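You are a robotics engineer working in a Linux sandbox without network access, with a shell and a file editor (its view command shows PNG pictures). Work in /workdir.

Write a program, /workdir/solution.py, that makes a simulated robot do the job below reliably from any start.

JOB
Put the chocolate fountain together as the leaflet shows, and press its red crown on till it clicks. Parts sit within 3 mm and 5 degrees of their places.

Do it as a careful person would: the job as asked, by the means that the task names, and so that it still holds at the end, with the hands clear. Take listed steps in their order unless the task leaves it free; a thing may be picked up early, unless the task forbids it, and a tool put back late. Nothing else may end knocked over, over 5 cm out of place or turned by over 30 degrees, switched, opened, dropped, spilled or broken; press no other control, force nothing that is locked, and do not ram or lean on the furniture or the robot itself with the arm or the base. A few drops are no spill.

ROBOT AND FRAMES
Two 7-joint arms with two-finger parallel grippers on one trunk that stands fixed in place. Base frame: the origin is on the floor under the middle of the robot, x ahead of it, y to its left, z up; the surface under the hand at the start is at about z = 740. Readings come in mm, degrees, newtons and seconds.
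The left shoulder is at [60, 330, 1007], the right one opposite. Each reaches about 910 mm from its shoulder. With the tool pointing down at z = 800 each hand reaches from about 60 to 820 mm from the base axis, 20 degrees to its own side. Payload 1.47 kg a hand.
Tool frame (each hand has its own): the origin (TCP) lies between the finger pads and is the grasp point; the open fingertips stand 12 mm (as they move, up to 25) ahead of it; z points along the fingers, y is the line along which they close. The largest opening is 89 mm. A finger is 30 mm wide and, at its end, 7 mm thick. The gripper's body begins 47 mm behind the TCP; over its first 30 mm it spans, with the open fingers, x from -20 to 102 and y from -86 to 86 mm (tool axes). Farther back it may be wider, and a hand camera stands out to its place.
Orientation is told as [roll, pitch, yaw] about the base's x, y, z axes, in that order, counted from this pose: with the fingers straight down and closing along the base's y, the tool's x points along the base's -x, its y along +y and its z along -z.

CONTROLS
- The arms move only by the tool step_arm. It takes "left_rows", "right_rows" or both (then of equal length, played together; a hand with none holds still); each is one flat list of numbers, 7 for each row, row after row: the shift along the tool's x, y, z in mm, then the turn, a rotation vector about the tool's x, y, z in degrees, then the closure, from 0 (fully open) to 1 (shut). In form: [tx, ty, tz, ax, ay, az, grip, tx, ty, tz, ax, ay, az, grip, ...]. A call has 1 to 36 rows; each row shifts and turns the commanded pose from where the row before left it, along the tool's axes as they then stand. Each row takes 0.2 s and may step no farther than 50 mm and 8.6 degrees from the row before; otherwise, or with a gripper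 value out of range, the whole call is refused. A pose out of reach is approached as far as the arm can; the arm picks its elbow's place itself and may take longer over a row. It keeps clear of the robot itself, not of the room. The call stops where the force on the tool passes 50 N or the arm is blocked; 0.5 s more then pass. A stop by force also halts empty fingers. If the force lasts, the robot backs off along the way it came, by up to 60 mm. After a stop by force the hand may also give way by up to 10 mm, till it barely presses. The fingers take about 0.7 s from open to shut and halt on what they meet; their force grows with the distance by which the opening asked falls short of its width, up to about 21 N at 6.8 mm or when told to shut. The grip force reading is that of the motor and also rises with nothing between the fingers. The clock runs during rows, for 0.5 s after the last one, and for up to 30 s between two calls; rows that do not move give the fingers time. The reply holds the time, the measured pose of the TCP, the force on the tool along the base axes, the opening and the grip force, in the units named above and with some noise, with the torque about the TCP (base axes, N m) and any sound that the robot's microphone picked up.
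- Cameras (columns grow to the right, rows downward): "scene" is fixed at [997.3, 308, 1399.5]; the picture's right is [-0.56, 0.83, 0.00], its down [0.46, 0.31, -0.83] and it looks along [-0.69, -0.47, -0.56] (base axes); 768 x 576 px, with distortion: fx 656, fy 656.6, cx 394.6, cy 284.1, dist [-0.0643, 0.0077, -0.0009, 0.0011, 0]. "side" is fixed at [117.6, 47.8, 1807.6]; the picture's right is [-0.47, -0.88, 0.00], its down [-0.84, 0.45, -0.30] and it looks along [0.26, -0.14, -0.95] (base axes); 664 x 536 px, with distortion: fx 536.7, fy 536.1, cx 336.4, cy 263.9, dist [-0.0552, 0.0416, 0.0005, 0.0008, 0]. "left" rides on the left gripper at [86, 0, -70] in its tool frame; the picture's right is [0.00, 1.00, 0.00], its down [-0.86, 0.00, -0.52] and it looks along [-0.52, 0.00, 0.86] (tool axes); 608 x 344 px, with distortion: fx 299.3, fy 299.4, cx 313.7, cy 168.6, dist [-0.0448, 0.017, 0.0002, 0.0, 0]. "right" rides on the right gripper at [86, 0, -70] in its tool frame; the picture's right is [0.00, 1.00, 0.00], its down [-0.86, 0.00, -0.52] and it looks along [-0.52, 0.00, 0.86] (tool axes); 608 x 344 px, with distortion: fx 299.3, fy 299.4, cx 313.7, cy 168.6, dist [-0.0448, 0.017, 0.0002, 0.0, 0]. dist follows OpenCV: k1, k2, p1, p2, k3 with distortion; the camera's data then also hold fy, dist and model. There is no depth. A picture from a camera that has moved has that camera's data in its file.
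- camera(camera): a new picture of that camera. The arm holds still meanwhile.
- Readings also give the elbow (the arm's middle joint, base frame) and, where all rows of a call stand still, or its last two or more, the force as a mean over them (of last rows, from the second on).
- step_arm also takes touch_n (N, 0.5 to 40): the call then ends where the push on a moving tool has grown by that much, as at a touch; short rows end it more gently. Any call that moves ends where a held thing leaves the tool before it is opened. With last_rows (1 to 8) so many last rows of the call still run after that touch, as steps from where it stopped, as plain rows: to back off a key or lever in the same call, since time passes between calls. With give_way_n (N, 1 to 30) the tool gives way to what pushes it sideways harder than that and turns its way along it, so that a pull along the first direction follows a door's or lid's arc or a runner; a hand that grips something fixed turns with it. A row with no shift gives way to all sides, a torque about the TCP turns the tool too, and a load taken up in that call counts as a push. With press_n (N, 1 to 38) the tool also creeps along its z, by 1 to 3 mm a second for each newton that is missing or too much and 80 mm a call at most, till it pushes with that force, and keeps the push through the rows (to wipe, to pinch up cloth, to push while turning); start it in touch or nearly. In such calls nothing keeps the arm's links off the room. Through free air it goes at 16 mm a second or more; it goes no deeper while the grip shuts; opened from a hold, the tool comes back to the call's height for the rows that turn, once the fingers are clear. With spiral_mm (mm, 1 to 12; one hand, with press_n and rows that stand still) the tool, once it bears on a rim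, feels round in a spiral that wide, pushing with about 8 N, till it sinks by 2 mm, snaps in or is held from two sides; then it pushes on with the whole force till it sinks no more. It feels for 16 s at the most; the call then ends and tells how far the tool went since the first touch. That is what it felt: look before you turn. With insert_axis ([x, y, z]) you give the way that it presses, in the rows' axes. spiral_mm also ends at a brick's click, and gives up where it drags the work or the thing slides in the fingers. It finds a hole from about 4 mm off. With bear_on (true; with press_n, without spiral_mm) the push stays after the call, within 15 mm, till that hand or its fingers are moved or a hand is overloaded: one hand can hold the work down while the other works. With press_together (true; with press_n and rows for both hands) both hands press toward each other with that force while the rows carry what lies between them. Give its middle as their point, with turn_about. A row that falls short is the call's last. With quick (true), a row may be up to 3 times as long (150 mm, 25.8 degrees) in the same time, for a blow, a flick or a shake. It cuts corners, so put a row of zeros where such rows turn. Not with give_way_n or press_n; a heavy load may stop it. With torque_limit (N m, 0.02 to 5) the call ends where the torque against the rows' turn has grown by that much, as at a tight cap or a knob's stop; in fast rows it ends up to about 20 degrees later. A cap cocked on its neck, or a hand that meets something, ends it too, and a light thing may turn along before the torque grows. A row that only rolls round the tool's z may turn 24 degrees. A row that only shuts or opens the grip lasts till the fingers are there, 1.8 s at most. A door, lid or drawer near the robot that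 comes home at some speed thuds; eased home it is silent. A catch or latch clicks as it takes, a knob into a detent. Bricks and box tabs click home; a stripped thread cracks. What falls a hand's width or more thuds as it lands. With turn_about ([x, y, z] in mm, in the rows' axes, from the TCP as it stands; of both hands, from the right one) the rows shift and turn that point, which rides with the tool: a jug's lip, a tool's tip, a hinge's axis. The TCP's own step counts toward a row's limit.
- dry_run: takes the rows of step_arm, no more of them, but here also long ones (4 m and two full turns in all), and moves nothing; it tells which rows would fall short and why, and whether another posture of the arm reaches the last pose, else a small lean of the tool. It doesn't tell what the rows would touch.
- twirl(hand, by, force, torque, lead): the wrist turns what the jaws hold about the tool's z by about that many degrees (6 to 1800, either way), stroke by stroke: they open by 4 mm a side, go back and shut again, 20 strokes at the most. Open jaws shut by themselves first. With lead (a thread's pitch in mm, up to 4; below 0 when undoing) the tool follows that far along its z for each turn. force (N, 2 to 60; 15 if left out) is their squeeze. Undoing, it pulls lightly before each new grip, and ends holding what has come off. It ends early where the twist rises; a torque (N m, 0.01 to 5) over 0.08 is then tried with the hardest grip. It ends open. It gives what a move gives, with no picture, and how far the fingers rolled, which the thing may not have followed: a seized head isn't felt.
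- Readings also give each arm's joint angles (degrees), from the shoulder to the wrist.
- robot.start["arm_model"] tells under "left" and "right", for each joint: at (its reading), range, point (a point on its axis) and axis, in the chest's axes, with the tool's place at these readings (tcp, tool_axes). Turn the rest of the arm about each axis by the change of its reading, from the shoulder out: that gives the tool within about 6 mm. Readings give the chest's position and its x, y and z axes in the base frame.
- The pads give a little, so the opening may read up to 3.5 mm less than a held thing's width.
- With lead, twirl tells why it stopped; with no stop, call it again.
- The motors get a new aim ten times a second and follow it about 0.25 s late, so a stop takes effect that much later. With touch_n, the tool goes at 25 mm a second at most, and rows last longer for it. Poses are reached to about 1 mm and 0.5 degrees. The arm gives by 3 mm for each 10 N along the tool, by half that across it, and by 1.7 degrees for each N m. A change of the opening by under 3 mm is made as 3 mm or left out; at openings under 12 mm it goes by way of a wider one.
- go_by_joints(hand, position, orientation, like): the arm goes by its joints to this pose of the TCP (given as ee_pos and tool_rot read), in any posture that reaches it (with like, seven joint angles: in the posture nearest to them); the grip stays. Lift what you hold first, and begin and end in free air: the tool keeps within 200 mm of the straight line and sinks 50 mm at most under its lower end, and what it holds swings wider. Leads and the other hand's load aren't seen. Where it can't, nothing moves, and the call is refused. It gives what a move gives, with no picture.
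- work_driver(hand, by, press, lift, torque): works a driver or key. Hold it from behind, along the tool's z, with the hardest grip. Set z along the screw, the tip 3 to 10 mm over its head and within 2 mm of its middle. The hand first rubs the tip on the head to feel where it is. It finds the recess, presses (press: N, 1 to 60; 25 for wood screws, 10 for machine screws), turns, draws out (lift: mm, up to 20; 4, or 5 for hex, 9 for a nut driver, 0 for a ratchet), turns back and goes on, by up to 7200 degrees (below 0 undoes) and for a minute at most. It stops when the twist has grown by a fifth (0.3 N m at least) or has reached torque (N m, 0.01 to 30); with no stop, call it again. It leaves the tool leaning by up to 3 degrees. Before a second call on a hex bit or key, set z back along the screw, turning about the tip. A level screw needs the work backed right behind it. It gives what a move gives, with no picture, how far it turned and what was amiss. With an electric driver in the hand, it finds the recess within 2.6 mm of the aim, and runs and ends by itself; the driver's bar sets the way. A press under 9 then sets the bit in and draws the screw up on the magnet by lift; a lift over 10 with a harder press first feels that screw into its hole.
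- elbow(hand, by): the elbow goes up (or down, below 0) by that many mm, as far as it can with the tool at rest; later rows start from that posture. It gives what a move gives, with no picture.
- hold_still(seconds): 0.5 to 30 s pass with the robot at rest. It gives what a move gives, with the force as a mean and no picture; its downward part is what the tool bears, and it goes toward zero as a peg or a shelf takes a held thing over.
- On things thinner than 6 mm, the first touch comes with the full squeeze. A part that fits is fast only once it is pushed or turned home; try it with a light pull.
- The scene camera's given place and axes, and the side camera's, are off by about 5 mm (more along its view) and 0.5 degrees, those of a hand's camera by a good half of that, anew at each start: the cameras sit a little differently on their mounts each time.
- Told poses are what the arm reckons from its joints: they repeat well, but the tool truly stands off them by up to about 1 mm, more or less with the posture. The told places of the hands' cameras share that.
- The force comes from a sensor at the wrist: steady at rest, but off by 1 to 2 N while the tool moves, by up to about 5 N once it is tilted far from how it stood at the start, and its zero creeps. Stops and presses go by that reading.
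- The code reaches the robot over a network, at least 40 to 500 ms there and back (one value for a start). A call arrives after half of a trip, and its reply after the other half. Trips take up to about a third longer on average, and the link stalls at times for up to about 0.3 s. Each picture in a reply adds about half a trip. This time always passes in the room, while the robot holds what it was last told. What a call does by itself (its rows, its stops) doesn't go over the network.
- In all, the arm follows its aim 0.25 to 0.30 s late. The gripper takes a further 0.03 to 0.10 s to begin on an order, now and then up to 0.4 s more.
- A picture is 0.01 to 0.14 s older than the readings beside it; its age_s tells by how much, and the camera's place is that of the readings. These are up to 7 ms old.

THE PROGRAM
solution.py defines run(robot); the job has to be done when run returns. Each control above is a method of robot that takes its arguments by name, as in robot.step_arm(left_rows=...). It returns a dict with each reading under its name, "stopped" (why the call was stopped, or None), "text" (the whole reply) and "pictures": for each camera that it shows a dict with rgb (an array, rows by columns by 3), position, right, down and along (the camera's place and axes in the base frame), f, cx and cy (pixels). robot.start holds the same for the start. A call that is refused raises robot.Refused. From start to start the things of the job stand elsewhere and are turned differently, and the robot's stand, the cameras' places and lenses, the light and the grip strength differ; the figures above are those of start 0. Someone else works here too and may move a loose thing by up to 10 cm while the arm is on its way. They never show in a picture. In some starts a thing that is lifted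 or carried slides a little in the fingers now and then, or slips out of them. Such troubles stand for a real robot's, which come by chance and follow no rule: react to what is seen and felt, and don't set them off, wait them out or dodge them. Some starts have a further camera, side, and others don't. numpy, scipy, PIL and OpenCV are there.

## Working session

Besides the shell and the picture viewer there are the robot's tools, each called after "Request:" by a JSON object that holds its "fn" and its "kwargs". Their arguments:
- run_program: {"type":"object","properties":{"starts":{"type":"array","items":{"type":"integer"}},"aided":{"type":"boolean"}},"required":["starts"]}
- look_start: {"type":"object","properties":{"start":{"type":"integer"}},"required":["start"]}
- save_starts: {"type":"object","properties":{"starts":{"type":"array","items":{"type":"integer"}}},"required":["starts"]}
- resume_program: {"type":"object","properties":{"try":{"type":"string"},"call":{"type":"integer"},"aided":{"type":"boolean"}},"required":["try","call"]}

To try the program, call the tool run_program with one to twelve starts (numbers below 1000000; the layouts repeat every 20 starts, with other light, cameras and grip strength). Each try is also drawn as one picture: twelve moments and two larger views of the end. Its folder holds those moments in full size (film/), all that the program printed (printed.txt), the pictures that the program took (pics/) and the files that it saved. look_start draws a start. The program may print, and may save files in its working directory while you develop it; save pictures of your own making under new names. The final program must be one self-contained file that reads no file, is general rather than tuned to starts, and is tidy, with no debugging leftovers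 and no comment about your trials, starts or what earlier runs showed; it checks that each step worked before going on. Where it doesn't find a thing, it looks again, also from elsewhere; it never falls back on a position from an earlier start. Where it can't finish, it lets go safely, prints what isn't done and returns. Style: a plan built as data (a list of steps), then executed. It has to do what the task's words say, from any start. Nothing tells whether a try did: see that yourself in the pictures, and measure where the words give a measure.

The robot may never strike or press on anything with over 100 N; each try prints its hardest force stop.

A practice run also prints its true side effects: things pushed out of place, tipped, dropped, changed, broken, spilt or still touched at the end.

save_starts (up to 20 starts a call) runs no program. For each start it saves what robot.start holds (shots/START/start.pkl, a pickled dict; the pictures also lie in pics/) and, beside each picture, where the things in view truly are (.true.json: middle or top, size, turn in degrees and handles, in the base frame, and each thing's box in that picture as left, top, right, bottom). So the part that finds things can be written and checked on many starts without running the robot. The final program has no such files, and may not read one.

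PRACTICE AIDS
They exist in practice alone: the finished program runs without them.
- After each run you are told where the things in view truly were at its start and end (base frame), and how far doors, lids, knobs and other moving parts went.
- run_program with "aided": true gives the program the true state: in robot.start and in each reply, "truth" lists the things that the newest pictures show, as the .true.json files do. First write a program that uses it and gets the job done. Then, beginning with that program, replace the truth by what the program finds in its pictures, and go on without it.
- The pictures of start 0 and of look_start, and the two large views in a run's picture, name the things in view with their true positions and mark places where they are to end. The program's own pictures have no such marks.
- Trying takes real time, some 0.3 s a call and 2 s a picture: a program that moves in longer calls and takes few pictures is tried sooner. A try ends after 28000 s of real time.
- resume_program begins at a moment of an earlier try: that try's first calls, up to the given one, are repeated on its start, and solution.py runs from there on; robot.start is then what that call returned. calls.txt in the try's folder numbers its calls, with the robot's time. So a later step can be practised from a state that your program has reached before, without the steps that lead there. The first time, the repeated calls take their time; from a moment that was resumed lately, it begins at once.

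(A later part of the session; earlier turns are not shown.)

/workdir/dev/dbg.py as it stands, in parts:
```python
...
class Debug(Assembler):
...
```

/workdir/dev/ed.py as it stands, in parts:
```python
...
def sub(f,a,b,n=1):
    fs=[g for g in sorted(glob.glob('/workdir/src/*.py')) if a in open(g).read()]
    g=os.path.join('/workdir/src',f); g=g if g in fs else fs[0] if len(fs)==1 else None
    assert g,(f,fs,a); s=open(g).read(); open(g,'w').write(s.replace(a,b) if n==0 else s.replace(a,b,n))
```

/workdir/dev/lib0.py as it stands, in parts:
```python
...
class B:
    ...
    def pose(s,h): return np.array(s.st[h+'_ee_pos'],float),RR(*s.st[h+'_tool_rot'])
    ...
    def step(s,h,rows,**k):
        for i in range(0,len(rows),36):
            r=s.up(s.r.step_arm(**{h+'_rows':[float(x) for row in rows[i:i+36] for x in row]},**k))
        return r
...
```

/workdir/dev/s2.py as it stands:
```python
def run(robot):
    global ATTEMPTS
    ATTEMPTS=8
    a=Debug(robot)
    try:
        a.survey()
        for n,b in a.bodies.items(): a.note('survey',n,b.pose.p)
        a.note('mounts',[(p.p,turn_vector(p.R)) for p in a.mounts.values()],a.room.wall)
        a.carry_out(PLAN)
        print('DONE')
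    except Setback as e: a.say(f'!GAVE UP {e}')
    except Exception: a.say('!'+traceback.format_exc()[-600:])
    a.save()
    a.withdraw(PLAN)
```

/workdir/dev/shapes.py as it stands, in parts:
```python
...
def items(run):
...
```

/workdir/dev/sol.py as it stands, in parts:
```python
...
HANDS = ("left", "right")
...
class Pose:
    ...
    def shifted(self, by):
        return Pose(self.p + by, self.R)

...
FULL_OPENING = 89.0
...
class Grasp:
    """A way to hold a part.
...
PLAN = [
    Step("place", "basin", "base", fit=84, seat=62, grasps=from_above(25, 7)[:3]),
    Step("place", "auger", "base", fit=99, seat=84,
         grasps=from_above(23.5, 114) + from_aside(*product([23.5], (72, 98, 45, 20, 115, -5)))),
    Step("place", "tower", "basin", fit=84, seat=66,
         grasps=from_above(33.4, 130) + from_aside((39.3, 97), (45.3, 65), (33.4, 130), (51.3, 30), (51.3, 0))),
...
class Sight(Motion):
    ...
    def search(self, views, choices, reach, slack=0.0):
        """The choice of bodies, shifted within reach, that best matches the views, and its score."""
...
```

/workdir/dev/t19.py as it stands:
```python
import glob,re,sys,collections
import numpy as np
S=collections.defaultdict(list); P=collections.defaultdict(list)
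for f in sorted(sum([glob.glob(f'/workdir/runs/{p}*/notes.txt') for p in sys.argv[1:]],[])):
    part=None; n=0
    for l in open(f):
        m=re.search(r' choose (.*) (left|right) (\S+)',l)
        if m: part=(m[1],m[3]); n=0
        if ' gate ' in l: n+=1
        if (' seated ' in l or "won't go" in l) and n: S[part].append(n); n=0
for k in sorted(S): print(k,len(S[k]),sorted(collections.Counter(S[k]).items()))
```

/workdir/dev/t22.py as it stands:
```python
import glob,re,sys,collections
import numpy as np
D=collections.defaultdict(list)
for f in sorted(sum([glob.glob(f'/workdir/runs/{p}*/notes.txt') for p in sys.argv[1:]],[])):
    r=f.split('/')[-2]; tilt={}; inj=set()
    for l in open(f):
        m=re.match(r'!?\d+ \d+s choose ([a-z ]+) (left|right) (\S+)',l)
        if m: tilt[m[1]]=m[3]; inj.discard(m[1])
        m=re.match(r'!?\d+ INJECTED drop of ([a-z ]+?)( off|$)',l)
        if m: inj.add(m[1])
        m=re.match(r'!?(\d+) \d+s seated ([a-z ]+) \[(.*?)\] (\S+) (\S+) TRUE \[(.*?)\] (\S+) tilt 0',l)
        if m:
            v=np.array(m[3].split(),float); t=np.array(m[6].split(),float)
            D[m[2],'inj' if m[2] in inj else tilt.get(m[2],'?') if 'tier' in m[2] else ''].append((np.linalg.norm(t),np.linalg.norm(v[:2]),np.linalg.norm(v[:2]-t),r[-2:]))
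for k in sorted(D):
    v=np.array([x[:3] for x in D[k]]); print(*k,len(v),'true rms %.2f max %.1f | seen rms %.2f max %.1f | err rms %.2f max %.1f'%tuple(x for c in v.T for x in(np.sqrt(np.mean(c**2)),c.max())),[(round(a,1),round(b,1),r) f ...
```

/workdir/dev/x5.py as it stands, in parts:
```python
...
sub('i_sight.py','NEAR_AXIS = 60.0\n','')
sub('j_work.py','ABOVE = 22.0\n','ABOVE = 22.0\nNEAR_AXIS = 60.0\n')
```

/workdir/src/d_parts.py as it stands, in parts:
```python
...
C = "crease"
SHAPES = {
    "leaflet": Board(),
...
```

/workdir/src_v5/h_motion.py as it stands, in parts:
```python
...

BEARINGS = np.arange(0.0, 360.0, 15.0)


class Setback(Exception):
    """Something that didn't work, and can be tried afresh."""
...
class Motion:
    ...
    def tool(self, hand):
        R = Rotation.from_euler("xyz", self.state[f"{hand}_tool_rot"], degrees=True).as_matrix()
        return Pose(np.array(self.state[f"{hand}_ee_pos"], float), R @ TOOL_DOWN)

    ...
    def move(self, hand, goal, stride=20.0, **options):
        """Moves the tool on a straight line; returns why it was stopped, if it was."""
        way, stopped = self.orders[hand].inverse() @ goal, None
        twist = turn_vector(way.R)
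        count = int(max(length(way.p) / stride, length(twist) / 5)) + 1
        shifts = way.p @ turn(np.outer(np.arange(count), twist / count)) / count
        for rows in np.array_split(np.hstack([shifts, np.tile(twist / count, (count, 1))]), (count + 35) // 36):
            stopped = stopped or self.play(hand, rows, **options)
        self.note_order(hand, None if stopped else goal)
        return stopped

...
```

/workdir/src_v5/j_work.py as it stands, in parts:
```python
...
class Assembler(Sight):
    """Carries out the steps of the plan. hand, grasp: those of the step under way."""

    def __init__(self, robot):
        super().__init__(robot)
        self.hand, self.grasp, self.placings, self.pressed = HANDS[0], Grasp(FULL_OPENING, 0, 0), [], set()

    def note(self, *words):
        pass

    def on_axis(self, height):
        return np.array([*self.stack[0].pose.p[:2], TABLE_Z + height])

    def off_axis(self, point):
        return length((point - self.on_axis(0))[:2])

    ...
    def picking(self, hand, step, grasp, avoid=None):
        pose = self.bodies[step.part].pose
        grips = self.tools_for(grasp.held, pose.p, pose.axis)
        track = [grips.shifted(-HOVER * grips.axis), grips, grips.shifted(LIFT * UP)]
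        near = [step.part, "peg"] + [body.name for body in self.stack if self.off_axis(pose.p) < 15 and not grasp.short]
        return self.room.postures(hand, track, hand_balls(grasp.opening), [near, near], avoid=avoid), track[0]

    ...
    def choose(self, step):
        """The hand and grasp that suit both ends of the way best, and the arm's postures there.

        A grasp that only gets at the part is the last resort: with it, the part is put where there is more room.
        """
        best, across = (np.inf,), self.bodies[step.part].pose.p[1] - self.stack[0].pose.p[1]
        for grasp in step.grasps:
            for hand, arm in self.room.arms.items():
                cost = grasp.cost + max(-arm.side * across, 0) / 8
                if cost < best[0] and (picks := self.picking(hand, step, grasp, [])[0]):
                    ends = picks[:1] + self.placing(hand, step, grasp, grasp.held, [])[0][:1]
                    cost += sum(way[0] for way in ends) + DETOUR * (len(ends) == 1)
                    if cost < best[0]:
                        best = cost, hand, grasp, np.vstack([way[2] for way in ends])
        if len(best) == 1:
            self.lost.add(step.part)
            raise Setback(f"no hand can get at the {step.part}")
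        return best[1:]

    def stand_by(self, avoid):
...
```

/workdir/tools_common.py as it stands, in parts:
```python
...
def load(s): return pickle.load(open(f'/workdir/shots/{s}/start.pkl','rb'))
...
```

```bash
cd /workdir; python - <<'E'
import sys; sys.path.insert(0,'dev')
from ed import sub
sub('h_motion.py','''BEARINGS = np.arange(0.0, 360.0, 15.0)
''','''BEARINGS = np.arange(0.0, 360.0, 15.0)
ROW_GRAIN = np.repeat([0.1, 0.01], 3)
''')
sub('h_motion.py','''        """Moves the tool on a straight line; returns why it was stopped, if it was."""
''','''        """Moves the tool on a straight line; returns why it was stopped, if it was.

        The robot takes rows in whole grains, so each row makes up for what the ones before have lost.
        """
''')
sub('h_motion.py','''        for rows in np.array_split(np.hstack([shifts, np.tile(twist / count, (count, 1))]), (count + 35) // 36):
''','''        grains = np.round(np.cumsum(np.hstack([shifts, np.tile(twist / count, (count, 1))]), 0) / ROW_GRAIN)
        for rows in np.array_split(np.diff(grains, axis=0, prepend=0) * ROW_GRAIN, (count + 35) // 36):
''')
sub('j_work.py','''near = [step.part, "peg"] + [body.name for body in self.stack if self.off_axis(pose.p) < 15 and not grasp.short]''',
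'''near = [step.part] + [body.name for body in self.stack if self.off_axis(pose.p) < 15 and not grasp.short]''')
sub('j_work.py','''    """Carries out the steps of the plan. hand, grasp: those of the step under way."""
''','''    """Carries out the steps of the plan.

    hand, grasp: those of the step under way. blocked: the places on parts that the fingers didn't get to.
    """
''')
sub('j_work.py','''        self.hand, self.grasp, self.placings, self.pressed = HANDS[0], Grasp(FULL_OPENING, 0, 0), [], set()
''','''        self.hand, self.grasp = HANDS[0], Grasp(FULL_OPENING, 0, 0)
        self.placings, self.blocked, self.pressed = [], [], set()
''')
sub('j_work.py','''                cost = grasp.cost + max(-arm.side * across, 0) / 8
''','''                cost = grasp.cost + max(-arm.side * across, 0) / 8 + 80 * self.blocked.count((step.part, grasp.floor))
''')
sub('j_work.py','''                self.lost.add(step.part)
                raise Setback(f"the hand met something on its way to the {step.part}")
''','''                self.lost.add(step.part)
                self.blocked.append((step.part, self.grasp.floor))
                raise Setback(f"the hand met something on its way to the {step.part}")
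''')
E
bash dev/mk2.sh dev/dbg.py dev/s2.py; python -c "import solution"; python - <<'E'
import sys,pickle,numpy as np
sys.path.insert(0,'/workdir')
import solution as S
class R:
    class Refused(Exception): pass
    def __init__(s): s.start=pickle.load(open('/workdir/shots/6/start.pkl','rb'))
r=R()
sn=pickle.load(open('/workdir/runs/048_start6/snaps.pkl','rb'))[119]
r.start.update(sn['state'])
a=S.Debug(r,sn)
print(a.choose(S.PLAN[1])[:2])
rows=[]
a.play=lambda hand,rws,**k: rows.append(rws)
t=a.tool('left'); a.move('left',t.shifted(np.array([0.3,0.2,-98])),1.5); x=np.vstack(rows); print(x[:6].tolist(), t.R@x.sum(0)[:3])
E
```

```text
('left', Grasp(width=23.5, floor=45, tilt=-75, cost=420, short=0.0))
[[0.0, 0.0, 1.5, 0.0, 0.0, 0.0], [0.0, 0.0, 1.5, 0.0, 0.0, 0.0], [0.0, 0.0, 1.5, 0.0, 0.0, 0.0], [0.0, 0.0, 1.4000000000000001, 0.0, 0.0, 0.0], [0.0, 0.0, 1.5, 0.0, 0.0, 0.0], [0.0, 0.0, 1.5, 0.0, 0.0, 0.0]] [  0.3   0.2 -98. ]
```

Request:
{"fn": "run_program", "kwargs": {"starts": [5,6,8,10,11,18,19], "aided": true}}

```text
start 5: the program ran to its end; ended at 540 s after 327 calls; force stops 0; side effects: none; picture: runs/050_start5/film.png
truly, at the start (base frame, mm): fountain base middle [458.0, 14.0, 789.0], turned -83.0 degrees; fountain basin middle [399.0, 251.0, 758.0], turned 130.0 degrees; fountain auger middle [654.0, 246.0, 827.0], turned -113.0 degrees; fountain tower middle [612.0, -46.0, 820.0], turned 11.0 degrees; large fountain tier middle [376.0, -160.0, 757.0], turned -104.0 degrees; middle fountain tier middle [365.0, -367.0, 755.0], turned 117.0 degrees; small fountain tier middle [514.0, -137.0, 754.0], turned -109.0 degrees; auger guide middle [651.0, -259.0, 756.0], turned -166.0 degrees; fountain crown middle [507.0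, -274.0, 755.0], turned -104.0 degrees; drying peg middle [654.0, 246.0, 752.0], turned -113.0 degrees
truly, at the end (base frame, mm): fountain base middle [458.0, 14.0, 789.0], turned -83.0 degrees; fountain basin middle [458.0, 14.0, 821.0], turned 130.0 degrees; fountain auger middle [458.0, 14.0, 901.0], turned -135.0 degrees; fountain tower middle [458.0, 13.0, 886.0], turned 22.0 degrees; large fountain tier middle [457.0, 14.0, 865.0], turned -129.0 degrees; middle fountain tier middle [458.0, 13.0, 898.0], turned 54.0 degrees; small fountain tier middle [457.0, 13.0, 932.0], turned -94.0 degrees; auger guide middle [458.0, 13.0, 987.0], turned -151.0 degrees; fountain crown middle [458.0, 13.0, 969.0], turned -89.0 degrees; drying peg middle [654.0, 246.0, 752.0], turned -113.0 degrees
DONE

start 6: the program ran to its end; ended at 689 s after 398 calls; force stops 0; side effects: none; picture: runs/050_start6/film.png
truly, at the start (base frame, mm): fountain base middle [386.0, -51.0, 789.0], turned 87.0 degrees; fountain basin middle [372.0, 148.0, 758.0], turned 82.0 degrees; fountain auger middle [577.0, 163.0, 827.0], turned -117.0 degrees; fountain tower middle [482.0, -249.0, 820.0], turned -60.0 degrees; large fountain tier middle [327.0, -221.0, 757.0], turned -92.0 degrees; middle fountain tier middle [347.0, -461.0, 755.0], turned -14.0 degrees; small fountain tier middle [589.0, 17.0, 754.0], turned 19.0 degrees; auger guide middle [549.0, -365.0, 756.0], turned -13.0 degrees; fountain crown middle [308.0, -348.0, 755.0], turned -111.0 degrees; fountain leaflet middle [774.0, -263.0, 873.0], turned -95.0 degrees; drying peg middle [577.0, 163.0, 752.0], turned -117.0 degrees
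truly, at the end (base frame, mm): fountain base middle [386.0, -51.0, 789.0], turned 87.0 degrees; fountain basin middle [387.0, -52.0, 821.0], turned 83.0 degrees; fountain auger middle [387.0, -51.0, 901.0], turned -126.0 degrees; fountain tower middle [387.0, -51.0, 886.0], turned -45.0 degrees; large fountain tier middle [387.0, -51.0, 865.0], turned -83.0 degrees; middle fountain tier middle [386.0, -52.0, 898.0], turned -15.0 degrees; small fountain tier middle [387.0, -52.0, 932.0], turned 19.0 degrees; auger guide middle [387.0, -52.0, 987.0], turned 17.0 degrees; fountain crown middle [387.0, -51.0, 969.0], turned -152.0 degrees; drying peg middle [577.0, 163.0, 752.0], turned -117.0 degrees
!268 step_arm STOP stopped in row 9 (right hand): the held thing left the tool; the commanded pose is now the measured one
!268 heard: thud
Trying again: the crown didn't get over the fountain.
DONE

start 8: the program ran to its end; ended at 714 s after 345 calls; force stops 0; side effects: none; picture: runs/050_start8/film.png
truly, at the start (base frame, mm): fountain base middle [628.0, 3.0, 789.0], turned -89.0 degrees; fountain basin middle [516.0, 228.0, 758.0], turned -111.0 degrees; fountain auger middle [706.0, 231.0, 827.0], turned -86.0 degrees; fountain tower middle [766.0, 145.0, 820.0], turned 143.0 degrees; large fountain tier middle [561.0, -266.0, 757.0], turned 171.0 degrees; middle fountain tier middle [497.0, -426.0, 755.0], turned -138.0 degrees; small fountain tier middle [709.0, -135.0, 754.0], turned -180.0 degrees; auger guide middle [685.0, -320.0, 756.0], turned 143.0 degrees; fountain crown middle [595.0, -137.0, 755.0], turned -178.0 degrees; drying peg middle [706.0, 231.0, 752.0], turned -86.0 degrees
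truly, at the end (base frame, mm): fountain base middle [628.0, 3.0, 789.0], turned -89.0 degrees; fountain basin middle [628.0, 2.0, 821.0], turned -112.0 degrees; fountain auger middle [629.0, 2.0, 901.0], turned -96.0 degrees; fountain tower middle [628.0, 2.0, 886.0], turned 130.0 degrees; large fountain tier middle [629.0, 3.0, 865.0], turned -144.0 degrees; middle fountain tier middle [628.0, 2.0, 898.0], turned -30.0 degrees; small fountain tier middle [628.0, 2.0, 932.0], turned 165.0 degrees; auger guide middle [628.0, 2.0, 987.0], turned 173.0 degrees; fountain crown middle [628.0, 2.0, 969.0], turned -177.0 degrees; drying peg middle [706.0, 231.0, 752.0], turned -86.0 degrees; fountain leaflet middle [888.0, -199.0, 873.0], turned -94.0 degrees
DONE

start 10: the program ran to its end; ended at 762 s after 426 calls; force stops 0; side effects: none; picture: runs/050_start10/film.png
truly, at the start (base frame, mm): fountain base middle [458.0, -18.0, 789.0], turned -1.0 degrees; fountain basin middle [402.0, 277.0, 758.0], turned -128.0 degrees; fountain auger middle [701.0, 114.0, 827.0], turned -55.0 degrees; fountain tower middle [502.0, 115.0, 820.0], turned 83.0 degrees; large fountain tier middle [404.0, -185.0, 757.0], turned -88.0 degrees; middle fountain tier middle [429.0, -358.0, 755.0], turned -27.0 degrees; small fountain tier middle [609.0, -109.0, 754.0], turned -9.0 degrees; auger guide middle [581.0, -295.0, 756.0], turned 38.0 degrees; fountain crown middle [337.0, -68.0, 755.0], turned 91.0 degrees; fountain leaflet middle [803.0, -221.0, 873.0], turned -93.0 degrees
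truly, at the end (base frame, mm): fountain base middle [458.0, -18.0, 789.0], turned -1.0 degrees; fountain basin middle [458.0, -17.0, 821.0], turned -143.0 degrees; fountain auger middle [459.0, -18.0, 901.0], turned -80.0 degrees; fountain tower middle [458.0, -17.0, 886.0], turned 83.0 degrees; large fountain tier middle [458.0, -17.0, 865.0], turned -73.0 degrees; middle fountain tier middle [458.0, -17.0, 898.0], turned -59.0 degrees; small fountain tier middle [458.0, -17.0, 932.0], turned -9.0 degrees; auger guide middle [459.0, -18.0, 987.0], turned 84.0 degrees; fountain crown middle [458.0, -17.0, 969.0], turned 106.0 degrees; drying peg middle [701.0, 114.0, 752.0], turned -55.0 degrees
DONE

start 11: the program ran to its end; ended at 647 s after 350 calls; force stops 0; side effects: none; picture: runs/050_start11/film.png
truly, at the start (base frame, mm): fountain base middle [578.0, -12.0, 789.0], turned 175.0 degrees; fountain basin middle [461.0, 250.0, 758.0], turned -138.0 degrees; fountain auger middle [697.0, 249.0, 827.0], turned -69.0 degrees; fountain tower middle [431.0, 13.0, 820.0], turned 96.0 degrees; large fountain tier middle [455.0, -175.0, 757.0], turned -90.0 degrees; middle fountain tier middle [469.0, -313.0, 755.0], turned 92.0 degrees; small fountain tier middle [616.0, -159.0, 754.0], turned -77.0 degrees; auger guide middle [621.0, -280.0, 756.0], turned -156.0 degrees; fountain crown middle [491.0, -421.0, 755.0], turned -1.0 degrees
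truly, at the end (base frame, mm): fountain base middle [578.0, -12.0, 789.0], turned 175.0 degrees; fountain basin middle [578.0, -12.0, 821.0], turned -123.0 degrees; fountain auger middle [578.0, -13.0, 901.0], turned -93.0 degrees; fountain tower middle [579.0, -13.0, 886.0], turned 23.0 degrees; large fountain tier middle [578.0, -14.0, 865.0], turned -119.0 degrees; middle fountain tier middle [579.0, -12.0, 898.0], turned -116.0 degrees; small fountain tier middle [579.0, -13.0, 932.0], turned -76.0 degrees; auger guide middle [579.0, -13.0, 987.0], turned -141.0 degrees; fountain crown middle [579.0, -13.0, 969.0], turned 44.0 degrees; fountain leaflet middle [850.0, -174.0, 873.0], turned -100.0 degrees; drying peg middle [698.0, 249.0, 752.0], turned -69.0 degrees
DONE

start 18: the program ran to its end; ended at 622 s after 328 calls; force stops 0; side effects: none; picture: runs/050_start18/film.png
truly, at the start (base frame, mm): fountain base middle [393.0, 22.0, 789.0], turned -90.0 degrees; fountain basin middle [353.0, 252.0, 758.0], turned -13.0 degrees; fountain auger middle [583.0, 184.0, 827.0], turned -92.0 degrees; fountain tower middle [578.0, 37.0, 820.0], turned 61.0 degrees; large fountain tier middle [361.0, -157.0, 757.0], turned -94.0 degrees; middle fountain tier middle [391.0, -352.0, 755.0], turned 99.0 degrees; small fountain tier middle [582.0, -79.0, 754.0], turned 176.0 degrees; auger guide middle [517.0, -175.0, 756.0], turned 2.0 degrees; fountain crown middle [574.0, -272.0, 755.0], turned -77.0 degrees; drying peg middle [583.0, 184.0, 752.0], turned -92.0 degrees; fountain leaflet middle [764.0, -221.0, 873.0], turned -96.0 degrees
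truly, at the end (base frame, mm): fountain base middle [393.0, 22.0, 789.0], turned -90.0 degrees; fountain basin middle [394.0, 22.0, 821.0], turned -43.0 degrees; fountain auger middle [394.0, 22.0, 901.0], turned -108.0 degrees; fountain tower middle [394.0, 22.0, 886.0], turned 16.0 degrees; large fountain tier middle [393.0, 22.0, 865.0], turned -79.0 degrees; middle fountain tier middle [393.0, 23.0, 898.0], turned 84.0 degrees; small fountain tier middle [394.0, 23.0, 932.0], turned 176.0 degrees; auger guide middle [394.0, 22.0, 987.0], turned 18.0 degrees; fountain crown middle [394.0, 22.0, 969.0], turned -49.0 degrees; drying peg middle [582.0, 183.0, 752.0], turned -92.0 degrees
DONE

start 19: the program ran to its end; ended at 905 s after 474 calls; force stops 0; side effects: none; picture: runs/050_start19/film.png
truly, at the start (base frame, mm): fountain base middle [435.0, 3.0, 789.0], turned -4.0 degrees; fountain basin middle [415.0, 210.0, 758.0], turned -165.0 degrees; fountain auger middle [659.0, 91.0, 827.0], turned -73.0 degrees; fountain tower middle [594.0, 1.0, 820.0], turned -29.0 degrees; large fountain tier middle [408.0, -164.0, 757.0], turned -91.0 degrees; middle fountain tier middle [464.0, -382.0, 755.0], turned -1.0 degrees; small fountain tier middle [609.0, -144.0, 754.0], turned 84.0 degrees; auger guide middle [551.0, -236.0, 756.0], turned 78.0 degrees; fountain crown middle [641.0, -305.0, 755.0], turned -71.0 degrees; drying peg middle [659.0, 91.0, 752.0], turned -73.0 degrees
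truly, at the end (base frame, mm): fountain base middle [435.0, 3.0, 789.0], turned -4.0 degrees; fountain basin middle [435.0, 2.0, 821.0], turned -165.0 degrees; fountain auger middle [435.0, 2.0, 901.0], turned -70.0 degrees; fountain tower middle [435.0, 1.0, 886.0], turned -84.0 degrees; large fountain tier middle [434.0, 3.0, 865.0], turned -84.0 degrees; middle fountain tier middle [434.0, 1.0, 898.0], turned -60.0 degrees; small fountain tier middle [435.0, 2.0, 932.0], turned 95.0 degrees; auger guide middle [435.0, 2.0, 987.0], turned 93.0 degrees; fountain crown middle [435.0, 1.0, 969.0], turned -37.0 degrees; drying peg middle [659.0, 91.0, 752.0], turned -73.0 degrees
!115 go_by_joints STOP stopped (left hand): the held thing left the tool; the commanded pose is now the measured one
Trying again: the left arm was stopped (left hand): the held thing left the tool; the commanded pose is now the measured one.
DONE
```

```bash
cd /workdir; python dev/t19.py 050 2>&1 | tail -30; python dev/t22.py 050 2>&1 | cut -c1-100 | tail -30; python - <<'E'
import glob,re,numpy as np,collections
for p in ('04[568]','050'):
  S=collections.defaultdict(list)
  for f in sorted(glob.glob(f'/workdir/runs/{p}*/notes.txt')):
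    for l in open(f):
        m=re.search(r'bring (.*) by \[(.*)\] miss \[(.*)\] lean (\S+) ?(STOP)?',l)
        if m:
            by=np.array(m[2].split(),float); miss=np.array(m[3].split(),float)
            S[by[2]<-30,bool(m[5])].append(miss)
  for k,v in sorted(S.items()): print(p,'long,stop',k,len(v),'rms',np.sqrt(np.mean([x[0]**2+x[1]**2 for x in v])).round(2))
E
grep -c gate runs/050*/notes.txt; grep -h "^!" runs/050*/notes.txt | cut -c1-150
```

```text
('auger', '0') 4 [(1, 4)]
('auger', '15') 3 [(1, 3)]
('basin', '0') 7 [(1, 7)]
('crown', '0') 6 [(1, 2), (2, 1), (4, 1), (11, 1), (13, 1)]
('crown', '15') 1 [(5, 1)]
('guide', '0') 6 [(1, 6)]
('guide', '15') 1 [(1, 1)]
('large tier', '45') 7 [(1, 6), (3, 1)]
('middle tier', '30') 7 [(1, 2), (2, 4), (6, 1)]
('small tier', '0') 6 [(1, 5), (2, 1)]
('small tier', '15') 1 [(1, 1)]
('tower', '-90') 1 [(4, 1)]
('tower', '0') 3 [(1, 2), (7, 1)]
('tower', '15') 2 [(1, 2)]
('tower', '30') 1 [(1, 1)]
auger  7 true rms 1.00 max 1.4 | seen rms 0.70 max 1.1 | err rms 0.73 max 1.0 [((1.4), (0.7), 't8'),
basin  7 true rms 0.85 max 1.4 | seen rms 0.66 max 1.3 | err rms 1.07 max 1.9 [((1.4), (0.6), 't6'),
crown  14 true rms 1.34 max 2.0 | seen rms 0.57 max 0.8 | err rms 1.16 max 1.7 [((2.0), (0.6), '19')
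guide  8 true rms 1.17 max 1.4 | seen rms 0.83 max 1.3 | err rms 0.90 max 1.3 [((1.4), (0.9), '11'),
large tier 45 8 true rms 1.17 max 2.2 | seen rms 1.22 max 2.3 | err rms 1.19 max 2.2 [((2.2), (0.6),
middle tier 30 7 true rms 1.07 max 1.4 | seen rms 0.86 max 1.2 | err rms 0.55 max 0.8 [((1.4), (0.7)
small tier 0 6 true rms 1.29 max 1.4 | seen rms 0.68 max 1.0 | err rms 0.91 max 1.4 [((1.4), (1.0), 
small tier 15 1 true rms 1.00 max 1.0 | seen rms 0.54 max 0.5 | err rms 1.21 max 1.2 [((1.0), (0.5),
tower  8 true rms 1.17 max 2.0 | seen rms 1.05 max 2.0 | err rms 0.94 max 1.9 [((2.0), (0.2), '19'),
04[568] long,stop (np.False_, False) 722 rms 0.63
04[568] long,stop (np.False_, True) 187 rms 0.65
04[568] long,stop (np.True_, False) 87 rms 2.35
04[568] long,stop (np.True_, True) 29 rms 1.51
050 long,stop (np.False_, False) 256 rms 0.57
050 long,stop (np.False_, True) 82 rms 0.5
050 long,stop (np.True_, False) 26 rms 0.62
050 long,stop (np.True_, True) 8 rms 0.36
runs/050_start10/notes.txt:28
runs/050_start11/notes.txt:12
runs/050_start18/notes.txt:10
runs/050_start19/notes.txt:26
runs/050_start5/notes.txt:10
runs/050_start6/notes.txt:8
runs/050_start8/notes.txt:13
!115 go_by_joints STOP stopped (left hand): the held thing left the tool; the commanded pose is now the measured one
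!115 RECOVER the left arm was stopped (left hand): the held thing left the tool; the commanded pose is now the measured one
!268 step_arm STOP stopped in row 9 (right hand): the held thing left the tool; the commanded pose is now the measured one
!268 heard: thud
!268 RECOVER the crown didn't get over the fountain
```

```bash
cd /workdir; for s in 10 19; do echo == $s; awk '/choose crown/{f=1} f{print} /seated crown/{exit}' runs/050_start$s/notes.txt | cut -c1-140 | grep -v " check \| bring \|confirm" | head -70; done
```

```text
== 10
297 553s choose crown right 0
306 570s at grip [-0.15 -0.49 -0.29]
307 571s closed 55.6 [-0.60 -0.10 3.2]
309 574s slide crown [-0.78 0.51 2.1]
309 574s load crown 0.64 0.73 err [-1.7 1.7 1.7] tilt 1
309 574s carry 18.3 131.3
315 582s slide crown [0.02 0.23 -0.07]
315 582s find stack 0.64 [0.00 2.1 0.00]
315 582s stack tower [457.4 -14.3 806.0] ([-0.96 3.3 1.1] [0.06 1.5 -0.88]) err [-0.63 2.7]
315 582s load crown 0.56 0.72 err [-0.70 1.5 1.6] tilt 0
318 589s gate [0.29 0.27 2.8] [0.00 0.00 0.00]
319 592s lower [-0.11 0.27 11.9] [0.20 0.20 0.40]
320 594s feel [-0.50 -0.30 0.00] [-11.4 30.0 0.00] 227.4
322 596s gate [-0.31 1.1 3.7] [-0.43 0.76 0.00]
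323 599s lower [-0.41 0.77 11.8] [-0.10 -0.10 0.50]
324 601s feel [1.0 -0.20 0.00] [15.7 46.5 -0.00] 227.3
326 603s gate [0.29 0.87 2.9] [0.02 0.71 0.00]
327 606s lower [-0.11 0.97 12.1] [0.00 0.20 0.80]
328 608s feel [-0.80 -0.10 0.00] [48.8 -36.8 0.00] 227.6
330 610s gate [0.89 1.1 1.8] [0.77 1.2 0.00]
331 613s lower [0.99 0.97 12.0] [0.00 0.10 0.80]
332 615s feel [-0.90 -0.20 0.00] [52.5 -13.4 0.00] 227.5
334 617s gate [0.09 0.67 1.7] [0.45 0.51 0.00]
335 620s lower [0.09 0.57 12.1] [0.00 -0.20 0.60]
336 622s feel [-0.90 -0.50 0.00] [72.4 37.1 -0.00] 227.6
341 625s slide crown [-0.46 -0.55 0.65]
341 625s find stack 0.64 [0.00 0.00 0.00]
341 625s stack tower [457.6 -14.1 806.0] ([-1.0 2.5 0.46] [-0.19 1.5 -0.85]) err [-0.42 2.9]
341 625s load crown 0.46 0.32 err [-1.1 0.76 2.7] tilt 1
342 629s gate [0.45 -0.88 2.8] [0.57 -0.36 0.00]
343 631s lower [0.85 -0.48 12.6] [0.10 0.20 0.70]
344 634s feel [-0.40 -0.20 0.00] [-14.3 17.0 0.00] 228.1
346 636s gate [-1.0 0.68 2.9] [-0.19 0.71 0.00]
347 638s lower [0.24 0.83 12.5] [0.30 0.30 0.70]
348 641s feel [-0.30 -0.40 0.00] [-28.2 74.7 0.00] 228.0
350 643s gate [-0.71 0.37 2.7] [-0.58 -0.14 0.00]
351 645s lower [-0.85 0.42 12.5] [0.10 0.10 0.80]
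352 647s feel [0.10 0.20 0.00] [78.3 -26.8 0.00] 228.0
354 649s gate [1.7 0.90 2.1] [1.2 0.66 0.00]
355 652s lower [1.3 0.53 12.5] [0.30 -0.20 0.60]
356 654s feel [-0.10 -0.20 0.00] [-24.7 57.7 0.00] 228.0
358 656s gate [-1.2 0.73 1.9] [-0.71 1.3 0.00]
359 659s lower [-0.96 0.73 12.6] [0.10 0.00 0.80]
360 661s feel [-0.90 -0.50 0.00] [92.5 48.2 -0.00] 228.0
365 664s slide crown [-0.17 -0.21 0.13]
365 664s find stack 0.65 [0.00 0.00 0.00]
365 664s stack tower [457.5 -14.7 806.0] ([-1.3 2.9 1.0] [-0.43 1.4 -0.80]) err [-0.46 2.3]
365 664s load crown 0.51 0.23 err [-1.2 1.7 1.9] tilt 1
366 668s gate [0.53 -1.1 2.6] [0.40 -0.86 0.00]
367 671s lower [0.43 -0.80 11.9] [0.40 0.40 0.60]
368 673s feel [-0.50 -0.50 0.00] [-41.7 65.9 0.00] 227.4
370 675s gate [0.00 1.6 3.2] [-0.02 1.5 0.00]
371 678s lower [-0.23 1.7 11.8] [0.20 0.20 0.70]
372 681s feel [-0.60 -0.30 0.00] [31.8 -0.07 0.00] 227.3
374 683s gate [-0.65 0.48 2.0] [-0.62 -0.02 0.00]
376 688s lower [0.05 -0.12 1.5] [-0.30 0.00 1.1]
381 692s find stack 0.64 [0.70 0.00 0.00]
381 692s seated crown [0.39 0.53 1.4] 0.36 0.69 TRUE [1.0 1.0] 215.0 tilt 0
== 19
351 694s choose crown right 0
359 709s at grip [0.31 -0.61 -0.09]
360 711s closed 56.1 [-0.20 -0.20 0.50]
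362 714s slide crown [-0.32 0.48 0.93]
362 714s load crown 0.69 0.09 err [0.03 -1.2 1.4] tilt 0
362 714s carry 60.5 370.2
372 729s slide crown [-0.14 0.06 0.57]
372 729s find stack 0.63 [-0.70 0.70 0.00]
372 729s stack tower [433.7 1.8 806.0] ([-1.2 0.35 1.0] [-1.6 0.63 0.45]) err [-1.3 0.76]
372 729s load crown 0.56 0.73 err [-0.20 -0.52 0.74] tilt 0
375 737s gate [0.04 -0.00 2.6] [0.00 0.00 0.00]
376 740s lower [-0.06 0.20 11.1] [-0.20 -0.40 1.1]
377 742s feel [-0.40 -0.70 0.00] [16.1 43.7 -0.00] 226.6
379 745s gate [0.14 0.20 3.1] [-0.01 0.77 0.00]
380 747s lower [0.04 0.20 11.3] [-0.40 -0.30 1.0]
381 750s feel [-0.30 -0.30 0.00] [52.7 -0.35 0.00] 226.8
383 752s gate [1.0 0.50 2.9] [0.84 0.14 0.00]
384 754s lower [1.0 0.20 11.3] [-0.40 -0.20 1.4]
385 757s feel [0.00 -0.10 0.00] [20.9 23.2 -0.00] 226.8
387 759s gate [1.6 1.7 2.9] [1.5 1.4 0.00]
388 762s lower [1.6 1.7 11.4] [-0.30 -0.40 1.2]
389 764s feel [-0.20 -0.50 0.00] [-10.6 36.7 0.00] 226.9
391 766s gate [0.24 1.3 1.9] [0.45 1.5 0.00]
392 769s lower [0.44 1.5 11.3] [-0.30 -0.40 1.0]
393 772s feel [-0.20 -0.50 0.00] [-20.8 6.8 0.00] 226.8
398 774s slide crown [0.36 -0.30 0.46]
398 774s find stack 0.66 [0.70 0.00 0.00]
398 774s stack tower [434.1 1.8 806.0] ([-0.63 0.39 1.1] [-1.3 0.62 0.49]) err [-0.88 0.76]
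398 774s load crown 0.56 0.10 err [-0.33 -0.05 0.96] tilt 0
399 779s gate [0.88 0.09 2.8] [0.57 -0.36 0.00]
400 781s lower [0.58 0.09 11.4] [-0.70 -0.50 1.1]
401 784s feel [-0.70 -0.60 0.00] [76.5 30.3 -0.00] 226.9
403 786s gate [0.38 -0.01 1.8] [0.37 0.93 0.00]
404 789s lower [0.54 0.94 11.3] [-0.40 -0.70 1.0]
405 791s feel [-0.50 0.60 0.00] [-10.6 48.5 0.00] 226.8
407 793s gate [-0.32 -0.01 2.9] [0.06 0.10 0.00]
408 796s lower [0.18 0.19 11.3] [-0.20 -0.40 1.3]
409 798s feel [-0.20 -0.50 0.00] [9.2 26.6 -0.00] 226.8
411 801s gate [0.84 1.8 1.7] [1.4 1.7 0.00]
412 804s lower [0.88 2.0 11.2] [-0.40 -0.80 1.3]
413 806s feel [-0.10 -0.60 0.00] [46.8 90.3 -0.00] 226.7
415 808s gate [0.28 1.8 3.2] [0.07 2.2 0.00]
416 811s lower [0.58 1.7 11.4] [-0.20 -0.40 1.2]
417 813s feel [-0.20 -0.60 0.00] [-20.6 40.2 0.00] 226.9
422 816s slide crown [0.27 -0.30 0.47]
422 816s find stack 0.67 [0.70 0.00 0.00]
422 816s stack tower [434.3 1.6 806.0] ([-0.50 0.17 1.0] [-1.1 0.51 0.47]) err [-0.67 0.57]
422 816s load crown 0.58 0.05 err [0.51 -0.54 0.87] tilt 0
423 820s gate [0.56 -0.84 2.8] [0.40 -0.86 0.00]
425 827s lower [0.56 -0.54 0.67] [-0.20 -0.90 1.4]
431 832s find stack 0.65 [0.70 0.00 0.00]
431 832s seated crown [0.48 -0.41 1.4] 1.03 0.67 TRUE [0.00 -2.0] 215.0 tilt 0
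```

```bash
cd /workdir; cat dev/t24.py; python dev/t24.py 050;  python dev/t24.py 045 046
```

```text
import glob,re,sys
import numpy as np
for f in sorted(sum([glob.glob(f'/workdir/runs/{p}*/notes.txt') for p in sys.argv[1:]],[])):
    L=open(f).read().splitlines(); on=False
    for l in L:
        m=re.search(r' choose (.*) (left|right) (\S+)',l)
        if m: on=m[1]=='crown'; info=[f.split('/')[-2].replace('_start',':'),m[2][0],m[3]]; n=0; sl=None; ld=None; st=None
        if not on: continue
        if ' slide crown' in l and sl is None: sl=l.split('crown ')[1]
        if ' load crown' in l and n==0: ld=l.split('crown ')[1]
        if ' stack tower' in l and n==0: st=l.split('err ')[1]
        if ' gate ' in l: n+=1
        if (' seated ' in l or "won't go" in l) and n: print(*info,'pecks',n,'slide',sl,'load',ld[:-7],'st',st); n=0; on=False
050:10 r 0 pecks 13 slide [-0.78 0.51 2.1] load 0.56 0.72 err [-0.70 1.5 1.6] st [-0.63 2.7]
050:11 r 0 pecks 4 slide [0.20 -0.24 0.89] load 0.67 0.38 err [-0.70 2.6 0.63] st [-0.41 0.99]
050:18 r 0 pecks 2 slide [-0.03 -0.03 1.5] load 0.55 0.42 err [1.2 -0.78 1.3] st [-0.18 0.44]
050:19 r 0 pecks 11 slide [-0.32 0.48 0.93] load 0.56 0.73 err [-0.20 -0.52 0.74] st [-1.3 0.76]
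050:5 r 0 pecks 1 slide [0.05 -0.65 1.4] load 0.60 0.62 err [-0.24 -1.5 0.25] st [-0.62 -1.1]
050:6 r 0 pecks 1 slide [0.12 0.18 1.9] load 0.62 0.85 err [-0.44 0.59 0.88] st [0.19 0.22]
050:8 r 15 pecks 5 slide [-0.73 -0.67 1.9] load 0.52 0.80 err [-0.59 0.09 0.94] st [0.45 1.8]
045:1 r 0 pecks 1 slide [0.44 0.51 1.8] load 0.60 0.49 err [1.0 0.20 1.7] st [-0.31 -0.60]
045:12 r 0 pecks 1 slide [0.69 -0.36 1.2] load 0.57 0.33 err [0.02 0.67 0.52] st [0.15 -0.69]
045:14 r 0 pecks 1 slide [0.13 0.13 1.4] load 0.57 0.29 err [0.80 -0.31 0.75] st [-0.50 0.17]
045:16 r 0 pecks 1 slide [-0.59 -0.72 1.8] load 0.54 1.15 err [-0.16 0.82 0.48] st [-0.81 0.74]
045:17 r 0 pecks 1 slide [-0.05 -0.24 1.8] load 0.52 0.88 err [0.31 0.14 1.1] st [0.08 0.41]
045:2 r 0 pecks 1 slide [-0.02 -0.20 1.6] load 0.55 0.85 err [0.11 -0.47 0.64] st [-0.13 0.09]
045:3 r 0 pecks 3 slide [-0.05 -0.34 1.5] load 0.59 0.65 err [-0.92 0.19 1.4] st [-0.46 1.0]
045:8 r 15 pecks 15 slide [-0.78 -0.16 1.8] load 0.52 0.49 err [-0.95 0.03 1.9] st [0.39 1.3]
045:8 r 15 pecks 2 slide [-0.08 0.71 1.3] load 0.54 0.26 err [-1.6 1.3 1.3] st [-1.4 1.9]
046:15 l 0 pecks 2 slide [-0.21 -0.57 1.6] load 0.52 0.80 err [-0.94 -1.5 0.74] st [-0.11 -1.1]
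046:15 l 0 pecks 1 slide [-0.15 0.60 1.5] load 0.58 0.28 err [0.44 0.66 1.3] st [-0.50 -0.54]
046:4 r 0 pecks 3 slide [0.27 0.16 1.2] load 0.63 0.18 err [0.29 1.1 0.46] st [0.07 -0.32]
046:4 r 0 pecks 2 slide [-0.07 -0.27 1.2] load 0.62 0.12 err [-0.50 0.59 1.0] st [-0.40 -0.41]
046:9 r 15 pecks 2 slide [-0.01 -0.20 0.67] load 0.57 0.28 err [-0.93 -1.3 -0.06] st [-0.47 -0.50]
046:9 l 15 pecks 2 slide [-0.73 0.07 0.94] load 0.59 0.42 err [-0.56 0.49 0.81] st [-0.45 -0.71]
```

```bash
cd /workdir; cp -r src src_v6; python - <<'E'
import re
s=open('/workdir/runs/048_start6/solution.py').read()
d=open('/workdir/src/d_parts.py').read()
a,b='SHAPES = {','\n}\n'
new=s[s.index(a):s.index(b,s.index(a))]
old=d[d.index(a):d.index(b,d.index(a))]
open('/workdir/src/d_parts.py','w').write(d.replace(old,new))
E
diff src/d_parts.py src_v6/d_parts.py | wc -l; bash dev/mk2.sh dev/dbg.py dev/s2.py; python -c "import solution"
```

```text
24
```

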